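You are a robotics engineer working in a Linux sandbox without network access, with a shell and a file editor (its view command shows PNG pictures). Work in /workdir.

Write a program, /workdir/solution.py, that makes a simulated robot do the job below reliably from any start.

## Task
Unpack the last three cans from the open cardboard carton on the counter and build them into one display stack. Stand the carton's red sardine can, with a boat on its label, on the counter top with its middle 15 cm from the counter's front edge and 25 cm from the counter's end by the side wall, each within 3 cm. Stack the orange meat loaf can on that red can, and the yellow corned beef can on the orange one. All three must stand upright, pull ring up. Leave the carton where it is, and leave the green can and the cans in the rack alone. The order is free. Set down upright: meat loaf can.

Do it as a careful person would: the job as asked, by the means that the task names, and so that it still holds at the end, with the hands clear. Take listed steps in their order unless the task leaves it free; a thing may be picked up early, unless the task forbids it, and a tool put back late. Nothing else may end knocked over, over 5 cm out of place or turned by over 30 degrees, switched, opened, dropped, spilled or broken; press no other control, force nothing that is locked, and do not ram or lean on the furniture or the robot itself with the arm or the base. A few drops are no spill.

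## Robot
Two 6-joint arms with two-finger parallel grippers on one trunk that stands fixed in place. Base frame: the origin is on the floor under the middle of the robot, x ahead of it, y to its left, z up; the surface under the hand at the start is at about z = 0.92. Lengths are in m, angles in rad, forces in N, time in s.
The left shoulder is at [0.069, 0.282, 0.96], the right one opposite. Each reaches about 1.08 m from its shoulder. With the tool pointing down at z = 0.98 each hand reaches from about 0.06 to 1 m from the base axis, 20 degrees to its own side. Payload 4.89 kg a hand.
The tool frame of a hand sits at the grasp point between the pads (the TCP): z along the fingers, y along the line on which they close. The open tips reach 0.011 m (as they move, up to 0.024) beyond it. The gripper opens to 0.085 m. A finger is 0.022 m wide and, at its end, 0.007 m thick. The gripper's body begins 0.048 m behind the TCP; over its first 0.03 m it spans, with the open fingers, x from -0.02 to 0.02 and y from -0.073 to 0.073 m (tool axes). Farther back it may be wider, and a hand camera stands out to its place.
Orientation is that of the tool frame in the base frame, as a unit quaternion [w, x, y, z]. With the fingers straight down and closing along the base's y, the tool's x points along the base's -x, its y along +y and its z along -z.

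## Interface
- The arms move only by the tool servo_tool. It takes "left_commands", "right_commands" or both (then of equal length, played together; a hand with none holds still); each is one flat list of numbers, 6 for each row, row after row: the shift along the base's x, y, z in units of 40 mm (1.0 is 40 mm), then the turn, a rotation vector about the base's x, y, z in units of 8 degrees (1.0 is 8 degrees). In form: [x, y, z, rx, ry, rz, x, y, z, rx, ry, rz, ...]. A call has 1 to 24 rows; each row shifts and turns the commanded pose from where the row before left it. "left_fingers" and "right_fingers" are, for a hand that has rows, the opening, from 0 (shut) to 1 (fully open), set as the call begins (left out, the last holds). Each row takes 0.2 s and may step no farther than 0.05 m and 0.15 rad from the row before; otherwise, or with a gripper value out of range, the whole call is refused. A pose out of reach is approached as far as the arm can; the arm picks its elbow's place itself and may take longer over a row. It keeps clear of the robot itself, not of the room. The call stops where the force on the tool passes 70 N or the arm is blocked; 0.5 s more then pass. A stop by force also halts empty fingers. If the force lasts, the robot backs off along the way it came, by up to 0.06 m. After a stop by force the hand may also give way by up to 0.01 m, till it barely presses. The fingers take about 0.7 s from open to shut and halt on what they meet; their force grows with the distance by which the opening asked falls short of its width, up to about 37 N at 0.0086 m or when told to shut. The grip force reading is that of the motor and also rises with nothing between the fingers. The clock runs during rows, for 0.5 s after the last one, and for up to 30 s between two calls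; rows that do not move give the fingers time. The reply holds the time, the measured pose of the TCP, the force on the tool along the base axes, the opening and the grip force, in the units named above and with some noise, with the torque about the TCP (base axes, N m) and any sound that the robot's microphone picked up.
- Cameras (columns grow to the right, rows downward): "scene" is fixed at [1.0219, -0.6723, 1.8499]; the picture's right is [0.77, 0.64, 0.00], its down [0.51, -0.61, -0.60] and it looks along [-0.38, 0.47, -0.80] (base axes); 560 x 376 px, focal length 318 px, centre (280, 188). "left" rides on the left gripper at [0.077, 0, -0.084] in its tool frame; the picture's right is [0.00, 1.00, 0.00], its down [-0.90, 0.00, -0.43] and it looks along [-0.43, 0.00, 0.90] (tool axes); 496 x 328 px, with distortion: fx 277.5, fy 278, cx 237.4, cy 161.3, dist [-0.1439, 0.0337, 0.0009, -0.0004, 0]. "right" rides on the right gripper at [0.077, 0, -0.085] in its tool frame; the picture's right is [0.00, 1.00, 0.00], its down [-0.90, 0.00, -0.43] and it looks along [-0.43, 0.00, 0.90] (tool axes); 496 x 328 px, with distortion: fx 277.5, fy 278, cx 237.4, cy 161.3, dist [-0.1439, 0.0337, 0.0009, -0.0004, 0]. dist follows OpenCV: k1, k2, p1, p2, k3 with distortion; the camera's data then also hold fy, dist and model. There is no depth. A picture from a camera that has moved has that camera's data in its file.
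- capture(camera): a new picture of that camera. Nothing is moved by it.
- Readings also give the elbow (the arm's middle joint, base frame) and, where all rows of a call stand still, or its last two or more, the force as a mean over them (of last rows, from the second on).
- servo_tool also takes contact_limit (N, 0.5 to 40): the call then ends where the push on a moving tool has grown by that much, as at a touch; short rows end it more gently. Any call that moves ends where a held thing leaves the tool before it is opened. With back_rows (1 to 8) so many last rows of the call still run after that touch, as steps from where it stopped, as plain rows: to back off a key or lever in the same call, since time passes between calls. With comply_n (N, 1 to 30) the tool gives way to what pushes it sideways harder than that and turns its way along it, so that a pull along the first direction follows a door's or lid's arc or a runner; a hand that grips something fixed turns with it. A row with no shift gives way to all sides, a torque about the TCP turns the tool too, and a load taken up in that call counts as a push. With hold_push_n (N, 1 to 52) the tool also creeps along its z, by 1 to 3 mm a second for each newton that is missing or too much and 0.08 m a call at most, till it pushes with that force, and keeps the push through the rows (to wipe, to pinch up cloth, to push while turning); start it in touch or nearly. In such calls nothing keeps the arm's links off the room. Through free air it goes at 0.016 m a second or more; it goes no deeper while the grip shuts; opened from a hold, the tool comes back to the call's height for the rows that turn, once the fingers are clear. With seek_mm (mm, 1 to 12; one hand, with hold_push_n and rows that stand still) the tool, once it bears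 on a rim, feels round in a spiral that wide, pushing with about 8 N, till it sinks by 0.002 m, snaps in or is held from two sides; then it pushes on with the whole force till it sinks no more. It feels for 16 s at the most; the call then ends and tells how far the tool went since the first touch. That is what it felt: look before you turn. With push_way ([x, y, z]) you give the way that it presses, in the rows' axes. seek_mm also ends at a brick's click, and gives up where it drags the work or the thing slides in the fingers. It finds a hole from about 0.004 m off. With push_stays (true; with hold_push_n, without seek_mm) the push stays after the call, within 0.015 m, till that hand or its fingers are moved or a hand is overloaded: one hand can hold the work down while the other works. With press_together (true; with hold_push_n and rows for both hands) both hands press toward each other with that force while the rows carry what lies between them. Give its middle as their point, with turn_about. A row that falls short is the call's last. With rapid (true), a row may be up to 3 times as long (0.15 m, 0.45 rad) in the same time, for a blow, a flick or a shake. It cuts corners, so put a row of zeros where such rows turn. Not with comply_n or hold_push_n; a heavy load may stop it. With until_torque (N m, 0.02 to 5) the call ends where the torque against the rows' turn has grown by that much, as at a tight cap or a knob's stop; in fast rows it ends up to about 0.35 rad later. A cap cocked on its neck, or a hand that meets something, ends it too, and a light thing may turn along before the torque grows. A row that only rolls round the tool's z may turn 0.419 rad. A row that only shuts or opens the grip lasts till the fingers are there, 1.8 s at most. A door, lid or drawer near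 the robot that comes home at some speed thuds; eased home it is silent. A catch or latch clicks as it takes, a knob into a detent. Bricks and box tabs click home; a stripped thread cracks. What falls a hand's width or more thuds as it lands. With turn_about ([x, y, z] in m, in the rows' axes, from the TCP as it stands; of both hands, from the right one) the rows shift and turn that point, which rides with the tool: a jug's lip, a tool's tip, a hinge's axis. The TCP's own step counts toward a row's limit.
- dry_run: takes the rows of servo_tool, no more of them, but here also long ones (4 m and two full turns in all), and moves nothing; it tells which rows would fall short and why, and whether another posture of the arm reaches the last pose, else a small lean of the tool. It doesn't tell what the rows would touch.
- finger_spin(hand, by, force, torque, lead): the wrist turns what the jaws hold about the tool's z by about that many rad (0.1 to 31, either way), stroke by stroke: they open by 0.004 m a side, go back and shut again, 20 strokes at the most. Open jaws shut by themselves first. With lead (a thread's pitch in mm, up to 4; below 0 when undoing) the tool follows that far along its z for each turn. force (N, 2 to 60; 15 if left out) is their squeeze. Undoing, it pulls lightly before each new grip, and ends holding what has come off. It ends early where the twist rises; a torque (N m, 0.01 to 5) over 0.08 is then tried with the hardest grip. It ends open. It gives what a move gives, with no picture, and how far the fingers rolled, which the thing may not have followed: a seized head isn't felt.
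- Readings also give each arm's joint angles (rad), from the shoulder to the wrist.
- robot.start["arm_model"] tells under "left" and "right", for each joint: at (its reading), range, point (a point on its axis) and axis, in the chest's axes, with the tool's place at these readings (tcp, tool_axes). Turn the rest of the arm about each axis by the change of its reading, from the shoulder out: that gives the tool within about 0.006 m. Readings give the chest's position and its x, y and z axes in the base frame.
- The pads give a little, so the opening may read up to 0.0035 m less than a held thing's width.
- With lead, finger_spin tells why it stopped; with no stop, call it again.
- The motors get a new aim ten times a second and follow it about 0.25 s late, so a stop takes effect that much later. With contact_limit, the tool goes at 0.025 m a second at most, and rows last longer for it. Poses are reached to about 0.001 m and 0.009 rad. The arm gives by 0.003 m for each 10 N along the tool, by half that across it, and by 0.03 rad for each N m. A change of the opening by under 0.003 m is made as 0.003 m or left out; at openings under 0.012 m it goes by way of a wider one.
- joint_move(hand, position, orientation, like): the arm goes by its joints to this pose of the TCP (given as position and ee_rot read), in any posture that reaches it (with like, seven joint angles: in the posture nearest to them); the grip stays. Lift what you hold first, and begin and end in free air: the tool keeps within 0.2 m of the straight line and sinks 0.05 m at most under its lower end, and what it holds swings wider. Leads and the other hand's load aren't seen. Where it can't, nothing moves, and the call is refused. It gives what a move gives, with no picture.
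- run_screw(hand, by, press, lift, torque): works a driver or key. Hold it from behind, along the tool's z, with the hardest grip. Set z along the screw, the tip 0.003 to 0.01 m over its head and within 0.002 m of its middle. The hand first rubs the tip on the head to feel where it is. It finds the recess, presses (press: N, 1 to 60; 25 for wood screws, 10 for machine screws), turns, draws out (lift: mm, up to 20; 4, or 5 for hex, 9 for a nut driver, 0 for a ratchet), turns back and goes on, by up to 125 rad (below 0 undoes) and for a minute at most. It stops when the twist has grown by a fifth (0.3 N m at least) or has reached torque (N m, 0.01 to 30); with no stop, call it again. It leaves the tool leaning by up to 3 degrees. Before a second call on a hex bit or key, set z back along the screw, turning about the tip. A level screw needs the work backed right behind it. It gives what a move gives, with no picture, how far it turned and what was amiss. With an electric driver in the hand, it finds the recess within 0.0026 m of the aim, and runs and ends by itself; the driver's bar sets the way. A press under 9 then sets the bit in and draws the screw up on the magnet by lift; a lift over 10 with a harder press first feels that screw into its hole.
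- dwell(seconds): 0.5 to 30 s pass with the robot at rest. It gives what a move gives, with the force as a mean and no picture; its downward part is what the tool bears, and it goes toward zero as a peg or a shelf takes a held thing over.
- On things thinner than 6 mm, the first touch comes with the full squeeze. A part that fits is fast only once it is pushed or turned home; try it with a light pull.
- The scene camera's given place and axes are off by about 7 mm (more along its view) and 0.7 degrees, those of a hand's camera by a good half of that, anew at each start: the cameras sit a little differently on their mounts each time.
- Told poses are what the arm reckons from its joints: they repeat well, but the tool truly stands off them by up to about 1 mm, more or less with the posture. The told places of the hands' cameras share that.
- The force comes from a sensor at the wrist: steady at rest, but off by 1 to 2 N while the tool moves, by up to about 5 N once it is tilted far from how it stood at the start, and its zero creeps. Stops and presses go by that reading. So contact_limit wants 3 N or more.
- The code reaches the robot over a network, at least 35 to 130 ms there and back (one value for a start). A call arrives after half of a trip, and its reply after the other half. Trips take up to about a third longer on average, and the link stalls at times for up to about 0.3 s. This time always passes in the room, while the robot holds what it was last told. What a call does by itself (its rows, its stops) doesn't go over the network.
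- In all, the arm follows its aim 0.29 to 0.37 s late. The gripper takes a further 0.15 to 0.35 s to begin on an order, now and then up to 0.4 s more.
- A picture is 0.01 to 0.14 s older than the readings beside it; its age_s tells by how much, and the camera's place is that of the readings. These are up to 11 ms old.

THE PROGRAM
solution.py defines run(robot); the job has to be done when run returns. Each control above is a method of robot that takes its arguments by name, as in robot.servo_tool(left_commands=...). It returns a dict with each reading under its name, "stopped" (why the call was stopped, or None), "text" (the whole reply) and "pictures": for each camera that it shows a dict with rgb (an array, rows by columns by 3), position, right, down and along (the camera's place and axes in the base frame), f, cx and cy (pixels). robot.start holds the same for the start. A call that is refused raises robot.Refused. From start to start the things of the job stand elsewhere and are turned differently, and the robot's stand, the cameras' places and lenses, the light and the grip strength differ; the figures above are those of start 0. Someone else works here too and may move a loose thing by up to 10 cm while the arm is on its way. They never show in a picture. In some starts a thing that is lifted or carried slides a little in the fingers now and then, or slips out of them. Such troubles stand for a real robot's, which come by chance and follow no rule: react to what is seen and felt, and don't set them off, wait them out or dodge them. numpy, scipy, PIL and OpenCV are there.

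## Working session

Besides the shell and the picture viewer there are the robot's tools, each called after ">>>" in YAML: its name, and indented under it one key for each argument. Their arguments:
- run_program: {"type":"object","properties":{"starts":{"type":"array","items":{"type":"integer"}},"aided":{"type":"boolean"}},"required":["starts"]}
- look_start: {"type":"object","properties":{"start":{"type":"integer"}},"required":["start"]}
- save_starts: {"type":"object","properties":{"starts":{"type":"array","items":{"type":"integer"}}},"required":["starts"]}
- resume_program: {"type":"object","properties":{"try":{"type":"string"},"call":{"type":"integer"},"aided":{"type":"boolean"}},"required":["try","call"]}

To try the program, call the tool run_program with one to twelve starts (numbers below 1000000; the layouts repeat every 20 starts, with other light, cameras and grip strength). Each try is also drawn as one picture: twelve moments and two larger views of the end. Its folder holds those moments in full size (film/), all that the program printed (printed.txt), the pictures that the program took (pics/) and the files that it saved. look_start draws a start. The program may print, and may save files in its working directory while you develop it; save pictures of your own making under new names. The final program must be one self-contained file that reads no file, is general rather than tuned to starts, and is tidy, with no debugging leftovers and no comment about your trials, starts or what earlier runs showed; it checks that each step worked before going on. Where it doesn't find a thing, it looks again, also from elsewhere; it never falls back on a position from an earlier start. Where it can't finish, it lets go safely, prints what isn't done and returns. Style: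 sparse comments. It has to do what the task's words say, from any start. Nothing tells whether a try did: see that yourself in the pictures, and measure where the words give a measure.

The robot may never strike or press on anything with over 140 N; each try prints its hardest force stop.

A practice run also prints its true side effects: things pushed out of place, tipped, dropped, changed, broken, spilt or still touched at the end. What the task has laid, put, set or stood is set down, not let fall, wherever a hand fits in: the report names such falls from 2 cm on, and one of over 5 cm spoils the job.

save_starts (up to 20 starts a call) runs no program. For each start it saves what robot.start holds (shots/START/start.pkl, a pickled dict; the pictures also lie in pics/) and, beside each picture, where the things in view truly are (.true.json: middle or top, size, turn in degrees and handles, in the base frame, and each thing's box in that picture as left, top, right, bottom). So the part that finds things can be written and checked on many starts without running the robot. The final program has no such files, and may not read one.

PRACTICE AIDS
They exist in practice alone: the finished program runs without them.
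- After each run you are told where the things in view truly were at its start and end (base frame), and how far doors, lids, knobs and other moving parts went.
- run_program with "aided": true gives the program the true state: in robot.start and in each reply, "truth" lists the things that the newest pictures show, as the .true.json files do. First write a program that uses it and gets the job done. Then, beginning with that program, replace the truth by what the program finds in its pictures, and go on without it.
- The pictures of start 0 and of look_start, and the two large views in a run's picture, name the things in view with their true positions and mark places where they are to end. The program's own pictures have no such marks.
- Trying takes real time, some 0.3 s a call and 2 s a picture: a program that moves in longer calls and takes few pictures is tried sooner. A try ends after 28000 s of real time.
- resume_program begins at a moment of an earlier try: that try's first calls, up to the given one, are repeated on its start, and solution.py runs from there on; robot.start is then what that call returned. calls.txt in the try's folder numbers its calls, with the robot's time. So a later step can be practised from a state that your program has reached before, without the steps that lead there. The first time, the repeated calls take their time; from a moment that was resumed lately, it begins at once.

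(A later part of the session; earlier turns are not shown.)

View /tmp/a.png

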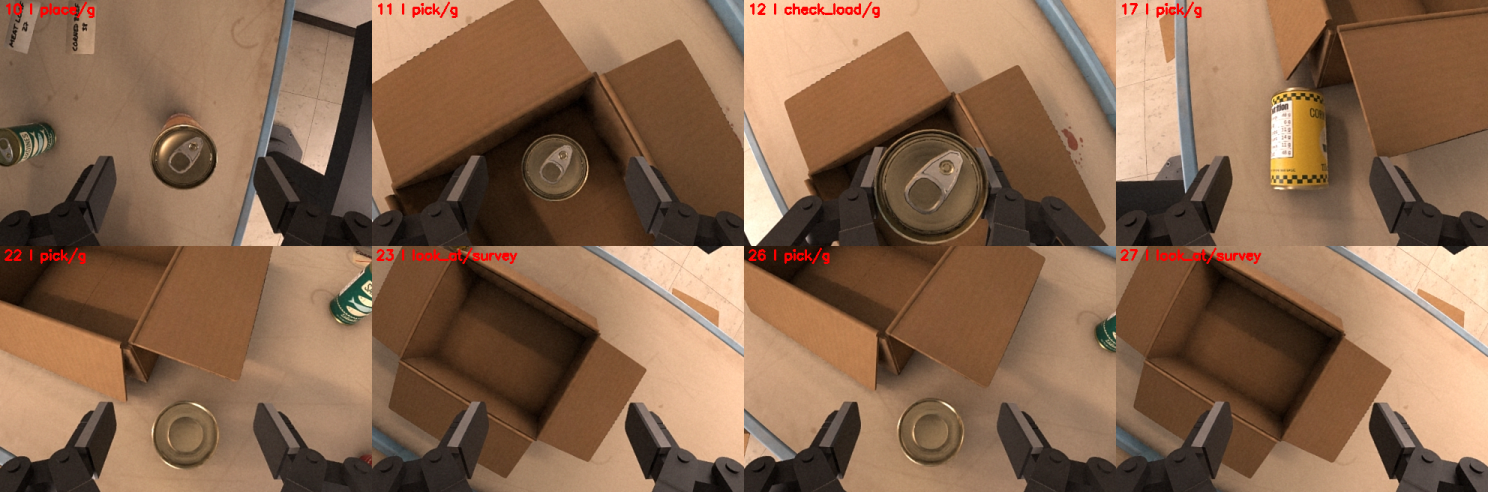

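```bash
cd /workdir && ls && wc -l src/* && cat mk.sh && cat src/a_head.py
```

```text
cal.pkl
cam.py
data.py
kin.py
lg.py
lib.py
m2.py
m3.py
mk.sh
mont.py
pics
runs
shots
show.py
solution.py
src
start0
summ.py
sv.py
t2.py
t_acc.py
t_cal.py
t_col.py
t_find.py
t_fing.py
t_held.py
t_or.py
t_plan.py
t_prof.py
t_ring.py
t_roll.py
t_site.py
t_v.py
   85 src/a_head.py
  349 src/b_vision.py
  161 src/c_arm.py
  197 src/d_plan.py
  370 src/e_job.py
   97 src/x_aided.py
   40 src/x_spy.py
   40 src/x_topple.py
 1339 total
#!/bin/bash
cd /workdir/src; cat $(for n in "$@"; do echo $n.py; done) > ../solution.py
"""Unpack three cans from an open carton and stack them on the counter."""
from dataclasses import dataclass

import cv2
import numpy as np
from scipy.spatial.transform import Rotation

COUNTER_Z = 0.92
COUNTER_DEPTH, COUNTER_LENGTH = 0.55, 1.23
TRIM_WIDTH = 0.018
GOAL_FROM_FRONT, GOAL_FROM_END = 0.15, 0.25
CAN_R, CAN_H = 0.027, 0.0875
CARTON_HALF = np.array([0.091, 0.121])
CARTON_FLOOR, CARTON_RIM, FLAP = 0.004, 0.104, 0.095
ORDER = ("red", "orange", "yellow")
LABELS = (*ORDER, "green")
HANDS = ("left", "right")
FULL_OPENING, GRASP_OPENING = 0.085, 0.066
HOME = (0.38, 0.44, 1.25)
CAMERA_PLACE, CAMERA_ALONG, CAMERA_TILT = np.array([0.077, 0, -0.084]), np.array([-0.43, 0, 0.903]), np.radians(25.5)
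UP = np.array([0.0, 0.0, 1.0])


class Setback(Exception):
    """A step did not work; look again and go on from what is seen."""


@dataclass
class Can:
    centre: np.ndarray
    axis: np.ndarray

    @property
    def standing(self):
        return abs(self.axis[2]) > 0.97

    @property
    def top(self):
        return self.centre + self.axis * CAN_H / 2

    @property
    def foot(self):
        return self.centre - self.axis * CAN_H / 2


def norm(v):
    return np.linalg.norm(v, axis=-1)


def unit(v):
    return v / np.maximum(norm(v), 1e-9)[..., None]


def dot(a, b):
    return np.sum(a * b, axis=-1)


def wrap(angle):
    return (angle + np.pi) % (2 * np.pi) - np.pi


def heading(yaw):
    return np.stack([np.cos(yaw), np.sin(yaw), np.zeros_like(yaw)], axis=-1)


def grid(*axes):
    return np.stack(np.meshgrid(*axes, indexing="ij"), axis=-1).reshape(-1, len(axes))


@dataclass
class Site:
    """A level frame in the room: the counter's corner or the carton's middle."""
    origin: np.ndarray
    yaw: float

    @property
    def axes(self):
        return Rotation.from_euler("z", self.yaw).as_matrix()

    def to_world(self, points):
        return self.origin + np.asarray(points) @ self.axes.T

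    def to_local(self, points):
        return (points - self.origin) @ self.axes
```

```bash
cd /workdir && cat src/b_vision.py
```

```text
# Vision. Things are found by laying their outlines over the pictures and keeping the pose that fits best.

def ramp(value, low, high):
    return np.clip((value - low) / (high - low), 0, 1)


class View:
    """A picture with maps of its edges and colours."""

    def __init__(self, picture, shift=0.0):
        self.origin = picture["position"] + shift
        self.axes = np.array([picture["right"], picture["down"], picture["along"]])
        self.focal = np.array([picture["f"], picture.get("fy", picture["f"])])
        self.middle = np.array([picture["cx"], picture["cy"]])
        self.dist = np.array(picture.get("dist", np.zeros(5)))
        rgb = picture["rgb"].astype(np.float32)
        self.open = np.ones(rgb.shape[:2], np.float32)

        log = np.log(cv2.GaussianBlur(rgb, (0, 0), 0.8) + 10)
        self.light = log.mean(axis=-1)
        channels = np.dstack([self.light, log[..., 0] - log[..., 1], log[..., 1] - log[..., 2]])
        slope = (cv2.Scharr(channels, -1, 1, 0) + 1j * cv2.Scharr(channels, -1, 0, 1)) / 32
        doubled = (slope ** 2).sum(axis=-1)
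        strength = np.sqrt(np.abs(doubled)) + 1e-6
        doubled /= strength * (strength + 0.05)
        self.edges = np.dstack([doubled.real, doubled.imag])
        self.wide_edges = 1.5 * cv2.GaussianBlur(self.edges, (0, 0), 2)

        log = np.log(cv2.GaussianBlur(rgb, (0, 0), 1.0) + 4)
        warm, yellow = log[..., 0] - log[..., 1], log[..., 1] - log[..., 2]
        hue, depth = np.degrees(np.arctan2(yellow, warm)), np.hypot(warm, yellow)
        shade = log[..., 0] - np.median(log[..., 0])
        self.colours = {
            "red": ramp(depth, 0.25, 0.5) * ramp(hue, 38, 26) * ramp(hue, -50, -35),
            "orange": ramp(depth + 0.12 * shade, 0.55, 0.72) * ramp(hue, 38, 45) * ramp(hue, 63, 58),
            "yellow": ramp(depth, 0.45, 0.7) * ramp(hue, 61, 67) * ramp(hue, 110, 100),
            "green": ramp(warm, -0.08, -0.25) * ramp(yellow, -0.05, 0.05),
            "trim": ramp(warm + yellow, 0.02, -0.15) * ramp(yellow, 0.08, 0.0),
            "card": ramp(depth, 0.27, 0.4) * ramp(hue, 38, 46) * ramp(hue, 72, 64)}

    def project(self, points):
        seen = ((points - self.origin) @ self.axes.T).astype(np.float32)
        x, y = (seen[..., k] / np.maximum(seen[..., 2], 0.01) for k in (0, 1))
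        k1, k2, p1, p2, k3 = map(float, self.dist)
        r2 = np.minimum(x * x + y * y, 9)
        scale = 1 + r2 * (k1 + r2 * (k2 + r2 * k3)) + 2 * (p1 * y + p2 * x)
        return np.stack([x * scale + p2 * r2, y * scale + p1 * r2], axis=-1) * self.focal + self.middle

    def to_plane(self, pixels, z):
        lens = np.array([[self.focal[0], 0, self.middle[0]], [0, self.focal[1], self.middle[1]], [0, 0, 1]])
        flat = cv2.undistortPoints(np.reshape(pixels, (-1, 1, 2)).astype(float), lens, self.dist)[:, 0]
        rays = np.c_[flat, np.ones(len(flat))] @ self.axes
        return self.origin + rays * ((z - self.origin[2]) / np.minimum(rays[:, 2:], -1e-3))

    def hide(self, centres, radii):
        """Blank out what these balls cover."""
        depth = (centres - self.origin) @ self.axes[2]
        for pixel, size in zip(self.project(centres)[depth > 0.02], (radii / depth)[depth > 0.02] * self.focal[0]):
            cv2.circle(self.open, tuple(np.clip(pixel, -9999, 9999).astype(int).tolist()), int(size), 0, -1)
        for layer in (self.edges, self.wide_edges, *self.colours.values()):
            layer[self.open == 0] = 0

    @staticmethod
    def sample(layer, pixels):
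        table = pixels.reshape(len(pixels), -1, 2).astype(np.float32)
        values = np.concatenate([cv2.remap(layer, table[i:i + 30000], None, cv2.INTER_LINEAR)
                                 for i in range(0, len(table), 30000)])
        return values.reshape(pixels.shape[:-1] + layer.shape[2:])

    def support(self, curves, wide=False):
        """For each set of curves (sets x curves x points x 3): how well edges in the picture run along them."""
        found = total = 0
        for points in curves:
            pixels = self.project(points)
            step = np.diff(pixels, axis=-2)
            length = norm(step) + 1e-6
            edge = self.sample(self.wide_edges if wide else self.edges, pixels[..., 1:, :] - step / 2)
            dx, dy = step[..., 0], step[..., 1]
            found += ((edge[..., 0] * (dy * dy - dx * dx) - 2 * edge[..., 1] * dx * dy) / length).sum(axis=(1, 2))
            total += length.sum(axis=(1, 2))
        return found / total


def lines(starts, ends, count):
    return starts[..., None, :] + np.linspace(0, 1, count)[:, None] * (ends - starts)[..., None, :]


def climb(score, start, steps, rounds=5):
    """Maximise by trying a shrinking grid around the best point so far."""
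    pattern = grid(*[np.arange(-2, 3)] * len(steps))
    best, steps = np.array(start, float), np.array(steps, float)
    for _ in range(rounds):
        tries = best + pattern * steps
        values = score(tries)
        best, steps = tries[np.argmax(values)], steps * 0.55
    return best, values.max()


def pad_outline(opening):
    corners = np.array([[(0.011, 0.0013, -0.001), (0.011, 0.0013, -0.0365)],
                        [(0.011, 0.0072, -0.001), (0.011, 0.0072, -0.0365)],
                        [(0.011, 0.0015, -0.0375), (0.011, 0.007, -0.0375)],
                        [(0.011, 0.001, 0), (0.011, 0.0065, 0)],
                        [(0.009, 0, 0), (-0.009, 0, 0)],
                        [(-0.011, 0, -0.003), (-0.011, 0, -0.0365)]])
    corners += [0.001, opening / 2, tip_depth(opening) - 0.003]
    corners = np.vstack([corners, corners * [1, -1, 1]])
    return lines(corners[:, 0], corners[:, 1], 10)


def mount_error(view, position, axes, opening):
    """How far the hand camera sits from its told place (tool axes), from where it shows the finger pads."""
    outline = pad_outline(opening)

    def score(shifts, wide=False):
        return view.support([position + (outline - shifts[:, None, None]) @ axes.T], wide)

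    shifts = grid(*[np.arange(-0.012, 0.0121, 0.0012)] * 3)
    seeds = shifts[np.argsort(-score(shifts, wide=True))[:8]]
    return max((climb(score, seed, [0.0008] * 3) for seed in seeds), key=lambda fit: fit[1])


def placed(sites, points):
    """Local points as they lie for each (x, y, yaw) on the counter top."""
    sites = sites.reshape(len(sites), *[1] * (points.ndim - 1), 3)
    yaw = sites[..., 2]
    return (np.concatenate([sites[..., :2], np.full_like(sites[..., :1], COUNTER_Z)], axis=-1)
            + points[..., :1] * heading(yaw) + points[..., 1:2] * heading(yaw + np.pi / 2) + points[..., 2:] * UP)


def blobs(view, colour, least, count):
    """The middles of the largest patches of a colour."""
    mask = cv2.morphologyEx((view.colours[colour] > 0.5).astype(np.uint8), cv2.MORPH_CLOSE, np.ones((5, 5)))
    _, _, stats, middles = cv2.connectedComponentsWithStats(mask)
    areas = stats[1:, cv2.CC_STAT_AREA]
    return [middles[1 + i] for i in np.argsort(-areas)[:count] if areas[i] >= least]


def find_counter(view):
    """The counter's front corner by the side wall, where the blue strip along its front edge ends."""
    strip = grid([0.006, 0.012], np.arange(0.006, 0.3, 0.012), [0.0])
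    top = grid([0.024, 0.04, 0.08], np.arange(0.006, 0.3, 0.024), [0.0])
    beyond = grid(np.arange(0, 0.05, 0.006), [-0.03, -0.02, -0.01], [0.0])
    last = grid([0.006, 0.012], np.arange(0.004, 0.04, 0.006), [0.0])
    outline = lines(np.array([(TRIM_WIDTH, 0, 0), (TRIM_WIDTH, 0.15, 0), (0, 0, 0)]),
                    np.array([(TRIM_WIDTH, 0.15, 0), (TRIM_WIDTH, 0.3, 0), (0.15, 0, 0)]), 16)
    trim, bare = view.colours["trim"], view.open - view.colours["trim"]

    def colour_score(sites):
        return np.prod([view.sample(layer, view.project(placed(sites, points))).mean(axis=-1) ** power
                        for layer, points, power in ((trim, strip, 1), (trim, last, 1), (bare, top, 2), (bare, beyond, 4))],
                       axis=0)

    sites = grid(np.arange(0.2, 0.75, 0.006), np.arange(-0.9, 0.1, 0.008), [0.0])
    ends = view.sample(trim, view.project(placed(sites, last))).mean(axis=-1) > 0.5
    sites = np.concatenate([sites[ends] + [0, 0, yaw] for yaw in np.radians(np.arange(-9, 10, 1.5))])
    if not len(sites):
        return None, 0.0
    site, quality = climb(lambda s: colour_score(s) + view.support([placed(s, outline)], wide=True),
                    sites[np.argmax(colour_score(sites) + view.support([placed(sites, outline)], wide=True))],
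                    [0.003, 0.003, 0.01])
    return Site(np.r_[site[:2], COUNTER_Z], site[2]), quality


def carton_outline():
    x, y = CARTON_HALF
    rim, drop = CARTON_RIM - 0.002, -0.012 * UP
    front, back, side = np.array([(-x, y, rim), (x, y, rim), (0, FLAP, 0)])
    mirror = np.array([1, -1, 1])
    half = np.array([(front, back), (front, front * [1, 0, 1]), (back, back * [1, 0, 1]),
                     (front, front + side + drop), (back, back + side + drop),
                     (front + side + drop, back + side + drop), (back, back + [FLAP, 0, 0] + drop)])
    both = np.vstack([half, half * mirror])
    return lines(both[:, 0], both[:, 1], 12)


def find_carton(view):
    """The open carton, from its rim and its spread flaps."""
    outline = carton_outline()
    card = grid(np.linspace(-0.07, 0.07, 4), np.linspace(-0.2, 0.2, 9), [CARTON_RIM - 0.006])

    def score(sites, wide=True):
        return (view.support([placed(sites, outline)], wide)
                + 0.3 * view.sample(view.colours["card"], view.project(placed(sites, card))).mean(axis=-1))

    fits = []
    for pixel in blobs(view, "card", 2500, 2):
        middle = view.to_plane(pixel, COUNTER_Z + CARTON_RIM)[0]
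        sites = grid(middle[0] + np.arange(-0.08, 0.081, 0.008), middle[1] + np.arange(-0.12, 0.121, 0.008),
                     np.radians(np.arange(-16, 17, 4)))
        fits += [climb(score, site, [0.004, 0.004, 0.03], 4) for site in sites[np.argsort(-score(sites))[:5]]]
    if not fits:
        return None, 0.0
    site, quality = climb(lambda s: score(s, wide=False), max(fits, key=lambda fit: fit[1])[0], [0.001, 0.001, 0.005], 3)
    return Site(np.r_[site[:2], COUNTER_Z], site[2]), quality


class Cylinders:
    """Trial poses of a can, as one view would show them."""

    def __init__(self, view, centres, axes):
        self.view, self.centres, self.axes = view, centres, axes
        offset = view.origin - centres
        self.along = dot(offset, axes)
        radial = offset - self.along[:, None] * axes + 1e-7
        self.near = unit(radial)
        self.half_angle = np.arccos(np.minimum(CAN_R / norm(radial), 1))[:, None, None]
        self.side_shown = ramp((norm(radial) - CAN_R) / norm(offset), 0.03, 0.35)

    def surface(self, angles, heights, radius=CAN_R):
        parts = np.broadcast_arrays(radius * np.cos(angles), radius * np.sin(angles), heights * CAN_H / 2)
        frames = np.stack([self.near, np.cross(self.axes, self.near), self.axes], axis=1)
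        return self.centres[:, None, None] + np.stack(parts, axis=-1) @ frames[:, None]

    def outline(self, count):
        ends = np.array([[-1.0], [1.0]])
        arcs = np.where(self.along[:, None, None] * ends > CAN_H / 2, np.pi, self.half_angle)
        return [self.surface(arcs * np.linspace(-1, 1, count), ends, CAN_R - 0.0002),
                self.surface(self.half_angle * ends, np.linspace(-1, 1, count // 3) * (self.half_angle > 0))]

    def support(self, wide=False):
        return self.view.support(self.outline(15 if wide else 33), wide)

    def label(self, layer):
        points = self.surface(self.half_angle * np.linspace(-0.6, 0.6, 9), np.linspace(-0.8, 0.8, 9)[:, None])
        return self.side_shown * self.view.sample(layer, self.view.project(points)).mean(axis=(1, 2))


def resting(tries, z):
    """Centres and axes for (x, y) of standing cans or (x, y, bearing) of lying ones."""
    centres = np.c_[tries[:, :2], np.broadcast_to(z, len(tries))]
    return centres, heading(tries[:, 2]) if tries.shape[1] == 3 else np.tile(UP, (len(tries), 1))


def settle(views, can, reach=0.0):
    """The best fit of a resting can within reach of a guess."""
    def score(tries, wide):
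        return sum(Cylinders(view, *resting(tries, can.centre[2])).support(wide) for view in views)

    shifts = np.arange(-reach, reach + 1e-6, 0.002 if can.standing else 0.004)
    turns = [] if can.standing else [np.arctan2(can.axis[1], can.axis[0]) + np.radians(np.arange(-12, 13, 6))]
    tries = grid(can.centre[0] + shifts, can.centre[1] + shifts, *turns)
    best = tries[np.argmax(score(tries, True))]
    for wide, steps in ((True, [0.002, 0.002, 0.05]), (False, [0.001, 0.001, 0.02])):
        best, _ = climb(lambda tries: score(tries, wide), best, steps[:len(best)], 3)
    centres, axes = resting(best[None], can.centre[2])
    return Can(centres[0], can.axis if can.standing else axes[0])


def support(view, can):
    return Cylinders(view, can.centre[None], can.axis[None]).support()[0]


def label_shares(views, can):
    seen = [Cylinders(view, can.centre[None], can.axis[None]) for view in views]
    shown = sum(one.label(one.view.open)[0] for one in seen) + 0.1
    return {colour: sum(one.label(one.view.colours[colour])[0] for one in seen) / shown for colour in LABELS}


def can_guesses(view, room):
    """Where the view has outlines like a can's: lying, standing or stacked."""
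    guesses = []
    for height, step in ((CAN_R, 0.008), (0.5 * CAN_H, 0.004), (1.5 * CAN_H, 0.004), (2.5 * CAN_H, 0.003)):
        spots = room.counter.to_world(grid(np.arange(0, COUNTER_DEPTH, step), np.arange(0, COUNTER_LENGTH, step), [height]))
        spots[:, 2] += room.floor(spots) - COUNTER_Z
        near = (view.origin[2] - spots[:, 2] > 0.08) & (norm(view.origin - spots) < 0.6)
        spots = spots[near & (view.sample(view.open, view.project(spots)[:, None])[:, 0] > 0)]
        if not len(spots):
            continue
        bearings = np.radians(np.arange(0, 180, 15))[:, None] if height == CAN_R else np.zeros((1, 0))
        tries = np.c_[np.repeat(spots[:, :2], len(bearings), axis=0), np.tile(bearings, (len(spots), 1))]
        centres, axes = resting(tries, np.repeat(spots[:, 2], len(bearings)))
        scores = Cylinders(view, centres, axes).support(wide=True)
        for _ in range(8):
            best = np.argmax(scores)
            if scores[best] > 0.25:
                guesses.append(Can(centres[best], axes[best]))
            scores[norm(centres - centres[best]) < 0.02] = 0
    guesses = [settle([view], can) for can in guesses]
    return [can for can in guesses if support(view, can) > 0.4]


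def overlapping(one, other):
    reach = np.linspace(-1, 1, 5)[:, None] * (CAN_H / 2 - CAN_R)
    return norm((one.centre + reach * one.axis)[:, None] - (other.centre + reach * other.axis)).min() < 2 * CAN_R - 0.008


def name_cans(views, guesses):
    """The guesses that the views bear out, by the colour of their labels."""
    fits = [(np.array([support(view, can) for view in views]), can) for can in guesses]
    found, taken = {}, []
    for edges, can in sorted(fits, key=lambda fit: -np.sum(np.maximum(fit[0] - 0.25, 0) ** 2)):
        if any(overlapping(can, other) for other in taken):
            continue
        showing = [view for view, edge in zip(views, edges) if edge > 0.33]
        shares = label_shares(showing, can)
        second, colour = sorted(shares, key=shares.get)[-2:]
        if shares[colour] > max(0.25, 2 * shares[second]) and edges.max() + shares[colour] / 2 > 0.68:
            if colour not in found:
                found[colour] = settle(showing, can)
                taken.append(can)
        elif edges.max() > 0.6:
            taken.append(can)
    return found


def tab_match(view, can):
    """Which end of the can the view faces (+1 or -1 along its axis), and how much that end looks like a pull ring."""
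    end = np.sign((view.origin - can.centre) @ can.axis)
    middle = can.centre + end * (CAN_H / 2 - 0.002) * can.axis
    first = unit(np.cross(can.axis, [0.3, 0.5, 0.8]))
    spots = grid(*[np.arange(-24, 25)] * 2).reshape(49, 49, 2)
    pixels = view.project(middle + 0.001 * spots @ np.array([first, np.cross(can.axis, first)]))
    if abs(unit(view.origin - middle) @ can.axis) < 0.35 or view.sample(view.open, pixels)[8:-8, 8:-8].mean() < 0.9:
        return end, None

    def detail(image):
        return cv2.GaussianBlur(image, (0, 0), 0.8) - cv2.GaussianBlur(image, (0, 0), 3.5)

    tab = np.zeros((49, 49), np.float32)
    cv2.fillPoly(tab, [24 + np.array([(-13, -6), (-9, -9), (3, -9), (20, -2), (20, 2), (3, 9), (-9, 9), (-13, 6)])], 1)
    cv2.rectangle(tab, (14, 18), (25, 30), 0, -1)
    face, disc = detail(view.sample(view.light, pixels)), (norm(spots) < 18).astype(np.float32)[2:-2, 2:-2]
    turned = (cv2.warpAffine(tab, cv2.getRotationMatrix2D((24, 24), angle, 1), (49, 49)) for angle in range(0, 360, 10))
    return end, max(cv2.matchTemplate(face, detail(one)[2:-2, 2:-2], cv2.TM_CCOEFF_NORMED, mask=disc).max() for one in turned)


def held_fit(view, position, axes, held):
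    """The gripped can in the tool frame: it may have slid or swung between the pads since it was as given."""
    pivot = held.centre - (held.centre @ held.axis) * held.axis
    level = np.array([axes[2, 2], -axes[2, 0]])

    def poses(tries):
        turns = Rotation.from_rotvec(np.outer(tries[:, 2], [0, 1, 0]))
        return pivot + turns.apply(held.centre - pivot) + np.insert(tries[:, :2], 1, 0, axis=1), turns.apply(held.axis)

    def score(tries, wide):
        centres, lengthwise = poses(tries)
        cans = Cylinders(view, position + centres @ axes.T, lengthwise @ axes.T)
        groove = cans.surface(np.linspace(-np.pi, np.pi, 25), np.sign(cans.along)[:, None, None], CAN_R - 0.0036)
        return view.support([*cans.outline(25), groove], wide) - 1.5 * norm(tries[:, :2]) - 10 * np.abs(tries[:, :2] @ level) - 0.3 * np.abs(tries[:, 2])

    tries = grid(np.arange(-0.03, 0.031, 0.002), np.arange(-0.008, 0.041, 0.002), np.radians(np.arange(-25, 26, 5)))
    seeds = tries[np.argsort(-score(tries, True))[:6]]
    best, _ = max((climb(lambda t: score(t, False), seed, [0.001, 0.001, 0.03], 3) for seed in seeds), key=lambda fit: fit[1])
    centres, lengthwise = poses(best[None])
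    return Can(centres[0], lengthwise[0])
```

```bash
cd /workdir && cat src/c_arm.py src/d_plan.py
```

```text
# Arms. A pose is (x, y, z, yaw, pitch): the hand camera faces along yaw, and pitch swings the fingers that way.

def tool_axes(poses):
    ahead, pitch = heading(poses[..., 3]), poses[..., 4:5]
    x = -ahead * np.cos(pitch) - UP * np.sin(pitch)
    z = ahead * np.sin(pitch) - UP * np.cos(pitch)
    return np.stack([x, np.cross(z, x), z], axis=-1)


def from_tool(poses, points):
    return poses[..., None, :3] + points @ np.swapaxes(tool_axes(poses), -1, -2)


def raised(poses, height):
    poses = np.array(poses, float)
    poses[..., 2] += height
    return poses


def tip_depth(opening):
    return np.sqrt(0.0575 ** 2 - (opening / 2 - 0.0057) ** 2) - 0.033


def finger_balls(opening):
    """Fingers and their linkage as balls (x, y, z, radius) in the tool frame."""
    outline = [(0.008, 0.004, 0.003, 0.004), (0.008, 0.004, 0.012, 0.004), (0.007, 0.006, 0.021, 0.005),
               (0.008, 0.011, 0.030, 0.005), (0.008, 0.017, 0.039, 0.005), (0.008, 0.025, 0.051, 0.006),
               (0.008, 0.023, 0.064, 0.007)]
    return np.array([(sx * x, sy * (opening / 2 + out), tip_depth(opening) - back, r)
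                     for x, out, back, r in outline for sx in (-1, 0, 1) for sy in (-1, 1)])


PALM_BALLS = np.array([(x, y, z, 0.005) for x in (-0.014, 0, 0.014)
                       for y, z in ((-0.031, -0.034), (0.031, -0.034), (-0.026, -0.045), (0.026, -0.045),
                                    (-0.012, -0.054), (0.012, -0.054), (0, -0.054))])
BODY_BALLS = np.array([(0, y, -0.069, 0.021) for y in (-0.045, -0.022, 0, 0.022, 0.045)]
                      + [(0, 0, z, 0.044) for z in (-0.115, -0.15, -0.19)]
                      + [(0.082, y, -0.096, 0.026) for y in (-0.008, 0.008)] + [(0.05, 0, -0.12, 0.025)])


class Arm:
    def __init__(self, robot, side):
        self.robot, self.side = robot, side
        model = robot.start["arm_model"][side]
        point, normal = np.array(model["point"]), np.array(model["axis"][1])
        flat = point - np.outer((point - point[0]) @ normal, normal)
        down = np.array(model["tool_axes"][2])
        self.base = point[0] + robot.start["chest position"]
        self.upper, self.fore = norm(flat[3] - flat[1]), norm(flat[4] - flat[3])
        self.tool_length = (model["tcp"] - point[5]) @ down
        wrist = model["tcp"] - self.tool_length * down
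        self.wrist_link, self.wrist_offset = norm(wrist - point[5]), (wrist - point[0]) @ normal
        self.roll_limit = model["range"][6][1] - 0.17
        self.read(robot.start)
        self.sync()
        self.home = np.array([HOME[0], np.copysign(HOME[1], self.base[1]), HOME[2], 0, 0])
        self.mount, self.mount_quality = np.zeros(3), 0.0

    def view(self, picture=None):
        """What the hand camera sees, with the empty fingers blanked out."""
        picture = picture or self.robot.capture(camera=self.side)["pictures"][self.side]
        if self.mount_quality < 0.62 and self.width > GRASP_OPENING - 0.003:
            mount, quality = mount_error(View(picture), self.position, self.axes, self.width)
            if quality > max(self.mount_quality, 0.45):
                self.mount, self.mount_quality = mount, quality
        view = View(picture, self.axes @ self.mount)
        if not self.holding:
            balls = finger_balls(self.width)
            view.hide(self.position + balls[:, :3] @ self.axes.T, balls[:, 3])
        return view

    def read(self, reply):
        self.position = np.array(reply[f"{self.side}_position"])
        self.axes = Rotation.from_quat(np.roll(reply[f"{self.side}_ee_rot"], -1)).as_matrix()
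        self.width = reply[f"{self.side}_width"]
        self.force = np.array(reply[f"{self.side}_ft_force"])

    def sync(self):
        yaw = np.arctan2(-self.axes[0, 1], self.axes[1, 1])
        pitch = np.arctan2(self.axes[:, 2] @ heading(yaw), -self.axes[2, 2])
        self.pose = self.unwound(np.r_[self.position, yaw, pitch])
        self.aim_axes = self.axes

    def plane(self, poses):
        """The wrist's centre and the bearing of the arm's plane."""
        wrist = poses[..., :3] - self.tool_length * tool_axes(poses)[..., 2]
        out = (wrist - self.base)[..., :2]
        aside = np.arcsin(np.clip(self.wrist_offset / norm(out), -1, 1))
        return wrist, np.arctan2(out[..., 1], out[..., 0]) - aside

    def unwound(self, poses):
        poses = np.array(poses, float)
        bearing = self.plane(poses)[1]
        poses[..., 3] = bearing + wrap(poses[..., 3] - bearing)
        return poses

    def posture(self, poses):
        """How much reach is left (m; below 0 where a pose can't be taken), and the arm's links as balls."""
        axes = tool_axes(poses)
        wrist, bearing = self.plane(poses)
        out, normal = heading(bearing), heading(bearing + np.pi / 2)
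        link = np.cross(axes[..., 2], normal)
        twist, link = norm(link), unit(link)
        bend = wrist - self.wrist_link * link
        fore_end = bend - self.wrist_offset * normal
        span = norm(fore_end - self.base)
        roll = np.arctan2(dot(link, -axes[..., 1]), dot(link, -axes[..., 0]))
        turned = poses[..., 3] - bearing
        roll = turned + wrap(roll - turned)
        spare = np.min([self.upper + self.fore - 0.012 - span, span - 0.3, dot(fore_end - self.base, out) - 0.15,
                        0.3 * (twist - 0.45), 0.2 * (self.roll_limit - np.abs(roll))], axis=0)
        line = unit(fore_end - self.base)
        along = np.minimum((span ** 2 + self.upper ** 2 - self.fore ** 2) / (2 * span), self.upper)[..., None]
        elbow = self.base + along * line + np.sqrt(self.upper ** 2 - along ** 2) * np.cross(line, normal)
        forearm = [fore_end + t * (elbow - fore_end) for t in (0, 0.2, 0.4, 0.6)]
        centres = np.stack([wrist, bend, (bend + fore_end) / 2] + forearm, axis=-2)
        return spare, centres, np.full(centres.shape[-2], 0.065)

    def servo(self, poses, **options):
        """Go through closely spaced poses; returns why the arm stopped, or None."""
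        for first in range(0, len(poses), 24):
            rows = []
            for pose in poses[first:first + 24]:
                axes = tool_axes(pose)
                turn = Rotation.from_matrix(axes @ self.aim_axes.T).as_rotvec()
                rows += [*(pose[:3] - self.pose[:3]) / 0.04, *turn / np.radians(8)]
                self.pose, self.aim_axes = pose, axes
            try:
                reply = self.robot.servo_tool(**{f"{self.side}_commands": [float(v) for v in rows]}, **options)
            except self.robot.Refused as refusal:
                self.sync()
                return str(refusal)
            self.read(reply)
            if reply["stopped"] or norm(self.position - self.pose[:3]) > 0.008:
                self.sync()
                return reply["stopped"] or "the arm fell short"
        return None

    def move(self, *waypoints, step=0.04, **options):
        path = spaced([self.pose, *waypoints], step)
        return self.servo(path, **options)

    def fingers(self, opening):
        self.servo([self.pose], **{f"{self.side}_fingers": opening / FULL_OPENING})

    @property
    def holding(self):
        return abs(self.width - 2 * CAN_R) < 0.007


def spaced(waypoints, step):
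    """Poses along the waypoints, at most one step apart, with a soft start and stop."""
    waypoints = np.array(waypoints)
    legs = np.diff(waypoints, axis=0)
    rows = np.r_[0, np.cumsum(np.maximum(norm(legs[:, :3]) / step, norm(legs[:, 3:]) / 0.13) + 1e-6)]
    weights = np.ones(int(rows[-1]) + 2)
    weights[[0, -1]] = 0.5
    marks = np.cumsum(weights) / weights.sum() * rows[-1]
    return np.stack([np.interp(marks, rows, column) for column in waypoints.T], axis=-1)


# Planning

def box_distance(points, low, high):
    excess = np.maximum(np.asarray(low) - points, points - np.asarray(high))
    return norm(np.maximum(excess, 0)) + np.minimum(excess.max(axis=-1), 0)


def can_distance(points, can):
    along = (points - can.centre) @ can.axis
    radial = norm(points - can.centre - along[..., None] * can.axis) - CAN_R
    axial = np.abs(along) - CAN_H / 2
    return np.hypot(np.maximum(radial, 0), np.maximum(axial, 0)) + np.minimum(np.maximum(radial, axial), 0)


def carton_boxes():
    x, y = CARTON_HALF
    wall, rim = CARTON_FLOOR, CARTON_RIM
    return [((-x, -y, -0.1), (x, y, wall)),
            ((-x - 0.04, -y - wall, 0), (-x, y + wall, rim + 0.002)),
            ((x, -y - wall, 0), (x + wall, y + wall, rim - 0.004)),
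            ((-x, -y - wall, 0), (x, -y, rim - 0.004)),
            ((-x, y, 0), (x, y + wall, rim - 0.004)),
            ((x + 0.002, -y, rim - 0.024), (x + wall + FLAP, y, rim + 0.004)),
            ((-x, -y - wall - FLAP, rim - 0.016), (x, -y - 0.002, rim)),
            ((-x, y + 0.002, rim - 0.016), (x, y + wall + FLAP, rim))]


class Room:
    """What is known of the counter, the carton and the cans that stand or lie about."""

    def __init__(self):
        self.counter = self.carton = None
        self.cans = {}

    @property
    def goal(self):
        return self.counter.to_world([GOAL_FROM_FRONT, GOAL_FROM_END, 0])

    def in_carton(self, point):
        return np.all(np.abs(self.carton.to_local(point)[..., :2]) < CARTON_HALF, axis=-1)

    def on_counter(self, point, margin=0.0):
        x, y, _ = self.counter.to_local(point)
        return -margin < x < COUNTER_DEPTH + margin and -margin < y < COUNTER_LENGTH + margin

    def floor(self, point):
        return COUNTER_Z + CARTON_FLOOR * self.in_carton(point)

    def distance(self, points, but=None, top=True):
        found = [points[..., 2] - COUNTER_Z]
        if self.counter is not None:
            local = self.counter.to_local(points)
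            found = [COUNTER_DEPTH - local[..., 0], local[..., 1] + 0.15]
            found += [box_distance(local, (-0.02, 0, -1), (2, 3, 0))] if top else []
        if self.carton is not None:
            local = self.carton.to_local(points)
            found += [box_distance(local, *box) for box in carton_boxes()]
        found += [can_distance(points, can) for colour, can in self.cans.items() if colour != but]
        return np.min(found, axis=0)

    def clearance(self, arm, poses, opening, but=None, held=None):
        """Reach to spare, and the least gap between the arm, with what it holds, and the room or the resting arm."""
        spare, links, radii = arm.posture(poses)
        balls = np.vstack([finger_balls(opening), BODY_BALLS] + ([can_balls(held)] if held else []))
        hand = from_tool(poses, balls[:, :3])
        gap = np.minimum((self.distance(hand, but) - balls[:, 3]).min(axis=-1), (self.distance(links) - radii).min(axis=-1))
        mirror = [1, -np.sign(arm.home[1]), 1]
        resting_arm = ((0, HOME[1] - 0.1, HOME[2] - 0.03), (HOME[0] + 0.08, 1, 2))
        across = np.minimum(box_distance(hand * mirror, *resting_arm).min(axis=-1) - 0.04,
                            (box_distance(links * mirror, *resting_arm) - radii).min(axis=-1))
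        return spare, np.minimum(gap, across)

    def route(self, arm, end, held=None):
        """Waypoints from the arm's pose to the end that stay in reach and clear of the room."""
        start, end = arm.pose, arm.unwound(end)
        opening = max(arm.width, GRASP_OPENING)
        spare, gap = self.clearance(arm, np.array([start, end]), opening, held=held)
        least_spare, least_gap = min(spare[0], 0) - 0.004, min(0.015, gap.min() - 0.003)
        options = [[start, end]]
        for height, pull in grid(max(start[2], end[2]) + np.arange(0, 0.2, 0.04), [0, 0.06, 0.15, 0.25]):
            via = np.array([start, end])
            via[:, 2] = height
            via[:, :2] += pull * unit(arm.base[:2] - via[:, :2])
            options += [[start, via[0], end], [start, via[1], end], [start, *via, end]]
        for middle in grid([0.5, 0.65], arm.base[1] + np.array([-0.25, 0, 0.15]), [1.25, 1.35], [0.0], [0.0]):
            options += [[start, raised(start, rise), middle, raised(end, rise), end] for rise in (0.02, 0.1)]
        best, best_cost = None, np.inf
        for waypoints in sorted(options, key=lambda w: len(spaced(w, 0.02))):
            path = spaced(waypoints, 0.02)
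            if len(path) >= best_cost:
                break
            spare, gap = self.clearance(arm, path, opening, held=held)
            cost = len(path) + 150 * np.maximum(0.04 - gap, 0).sum()
            if spare.min() > least_spare and gap.min() > least_gap and cost < best_cost:
                best, best_cost = waypoints[1:], cost
        return best

    def free_spots(self, but):
        """Places on the counter where a can may wait, with room around them for the hand."""
        spots = self.counter.to_world(grid([0.12, 0.18, 0.24], np.arange(0.1, COUNTER_LENGTH - 0.1, 0.06), [0.0]))
        gaps = np.min([self.distance(spots + height * UP, but, top=False) for height in (0.03, 0.09)], axis=0)
        return spots[(gaps > 0.1) & (norm(spots - self.goal) > 0.13)]


def can_balls(can):
    across = unit(np.cross(can.axis, [0.0, 1.0, 0.0]))
    rim = [(CAN_R - 0.004) * (np.cos(a) * across + np.sin(a) * np.cross(can.axis, across))
           for a in np.arange(12) * np.pi / 6]
    return np.array([(*(can.centre + s * (CAN_H / 2 - 0.004) * can.axis + r), 0.004)
                     for s in (-1, 0, 1) for r in rim])


def in_hand(can, pose):
    axes = tool_axes(pose)
    return Can((can.centre - pose[:3]) @ axes, can.axis @ axes)


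def upright_pitch(held):
    return np.arctan2(-held.axis[0], -held.axis[2])


def pad_contact(held):
    """How long the line is on which a pad touches the can."""
    line = held.centre + np.outer(np.linspace(-0.5, 0.5, 88) * CAN_H, held.axis)
    return 0.001 * np.sum((np.abs(line[:, 0]) < 0.0085) & (line[:, 2] > -0.017) & (line[:, 2] < 0.016))


def grasps(room, arm, colour):
    """Workable grasps as (cost, pose, the can in the tool frame), the best of each pitch."""
    can = room.cans[colour]
    if can.standing:
        yaws = np.radians(np.arange(0, 360, 10))
        options = grid(yaws, np.radians([-45, -30, -25, -20, -15, -10, 0, 10]), np.sign(can.axis[2]) * np.array(
            [0.023, 0.028, 0.033]), [0.0])
    else:
        yaws = np.arctan2(can.axis[1], can.axis[0]) + np.array([0, np.pi])
        options = grid(yaws, np.radians(np.arange(-55, 50, 5)), np.arange(-0.03, 0.031, 0.01), [0, 0.005, 0.01])
    poses = np.c_[can.centre + options[:, 2:3] * can.axis, options[:, :2]]
    poses[:, :3] -= options[:, 3:4] * tool_axes(poses)[..., 2]
    poses = arm.unwound(poses)
    poses = poses[arm.posture(poses)[0] > 0.005]
    if not len(poses):
        return []
    spare, gap = room.clearance(arm, poses, GRASP_OPENING, but=colour)
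    gap = np.minimum(gap, room.clearance(arm, poses, 2 * CAN_R, but=colour)[1])
    palm = (can_distance(from_tool(poses, PALM_BALLS[:, :3]), can) - PALM_BALLS[:, 3]).min(axis=-1)
    best = {}
    for i in np.flatnonzero((gap > 0.0005) & (palm > 0.002)):
        held = in_hand(can, poses[i])
        contact = pad_contact(held)
        if contact < 0.015:
            continue
        lift = raised(np.tile(poses[i], (5, 1)), np.array([0.015, 0.03, 0.06, 0.1, lift_height(room, can)]))
        lift_spare, lift_gap = room.clearance(arm, lift, GRASP_OPENING, but=colour)
        least = min(gap[i], lift_gap.min())
        if lift_spare.min() < 0 or least < 0.0005:
            continue
        cost = (300 * max(0.008 - least, 0) + 60 * max(0.034 - contact, 0) + 20 * max(0.04 - lift_spare.min(), 0)
                + 15 * abs(held.centre @ np.cross(held.axis, [0, 1, 0])) + 0.15 * abs(poses[i, 3] - arm.pose[3])
                + 0.5 * abs(poses[i, 4]))
        key = round(np.degrees(upright_pitch(held)))
        if key not in best or cost < best[key][0]:
            best[key] = (cost, poses[i], held)
    return list(best.values())


def lift_height(room, can):
    if room.in_carton(can.centre):
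        return COUNTER_Z + CARTON_RIM + 0.04 + CAN_H / 2 - can.centre[2]
    return 0.08


def set_downs(room, arm, held, centres, pitch, but=None, headroom=0.045):
    """The best pose, with its cost, that puts the held can's middle at one of the centres."""
    options = grid(np.arange(len(centres)), np.radians(np.arange(0, 360, 10)))
    poses = np.c_[np.asarray(centres)[options[:, 0].astype(int)], options[:, 1], np.full(len(options), pitch)]
    poses[:, :3] -= tool_axes(poses) @ held.centre
    poses = arm.unwound(poses)
    spare = np.minimum(arm.posture(poses)[0], arm.posture(raised(poses, headroom))[0])
    keep = spare > 0
    if not keep.any():
        return None
    poses, spare, index = poses[keep], spare[keep], options[keep, 0]
    gap = np.min([room.clearance(arm, raised(poses, h), GRASP_OPENING + 0.01, but)[1] for h in (0, headroom)], axis=0)
    cost = (60 * np.maximum(0.025 - gap, 0) + 25 * np.maximum(0.06 - spare, 0)
            + 0.05 * np.abs(poses[:, 3] - arm.pose[3]) + 0.05 * index)
    cost[gap < 0.004] = np.inf
    best = np.argmin(cost)
    return (cost[best], poses[best]) if np.isfinite(cost[best]) else None


def viewing_poses(arm, target, tilt, distance, bearings):
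    """Poses that aim the hand camera at the target, tilted so far from straight down."""
    poses = np.c_[np.zeros((len(bearings), 3)), bearings, np.full(len(bearings), tilt - CAMERA_TILT)]
    poses[:, :3] = target - tool_axes(poses) @ (CAMERA_PLACE + distance * CAMERA_ALONG)
    return arm.unwound(poses)
```

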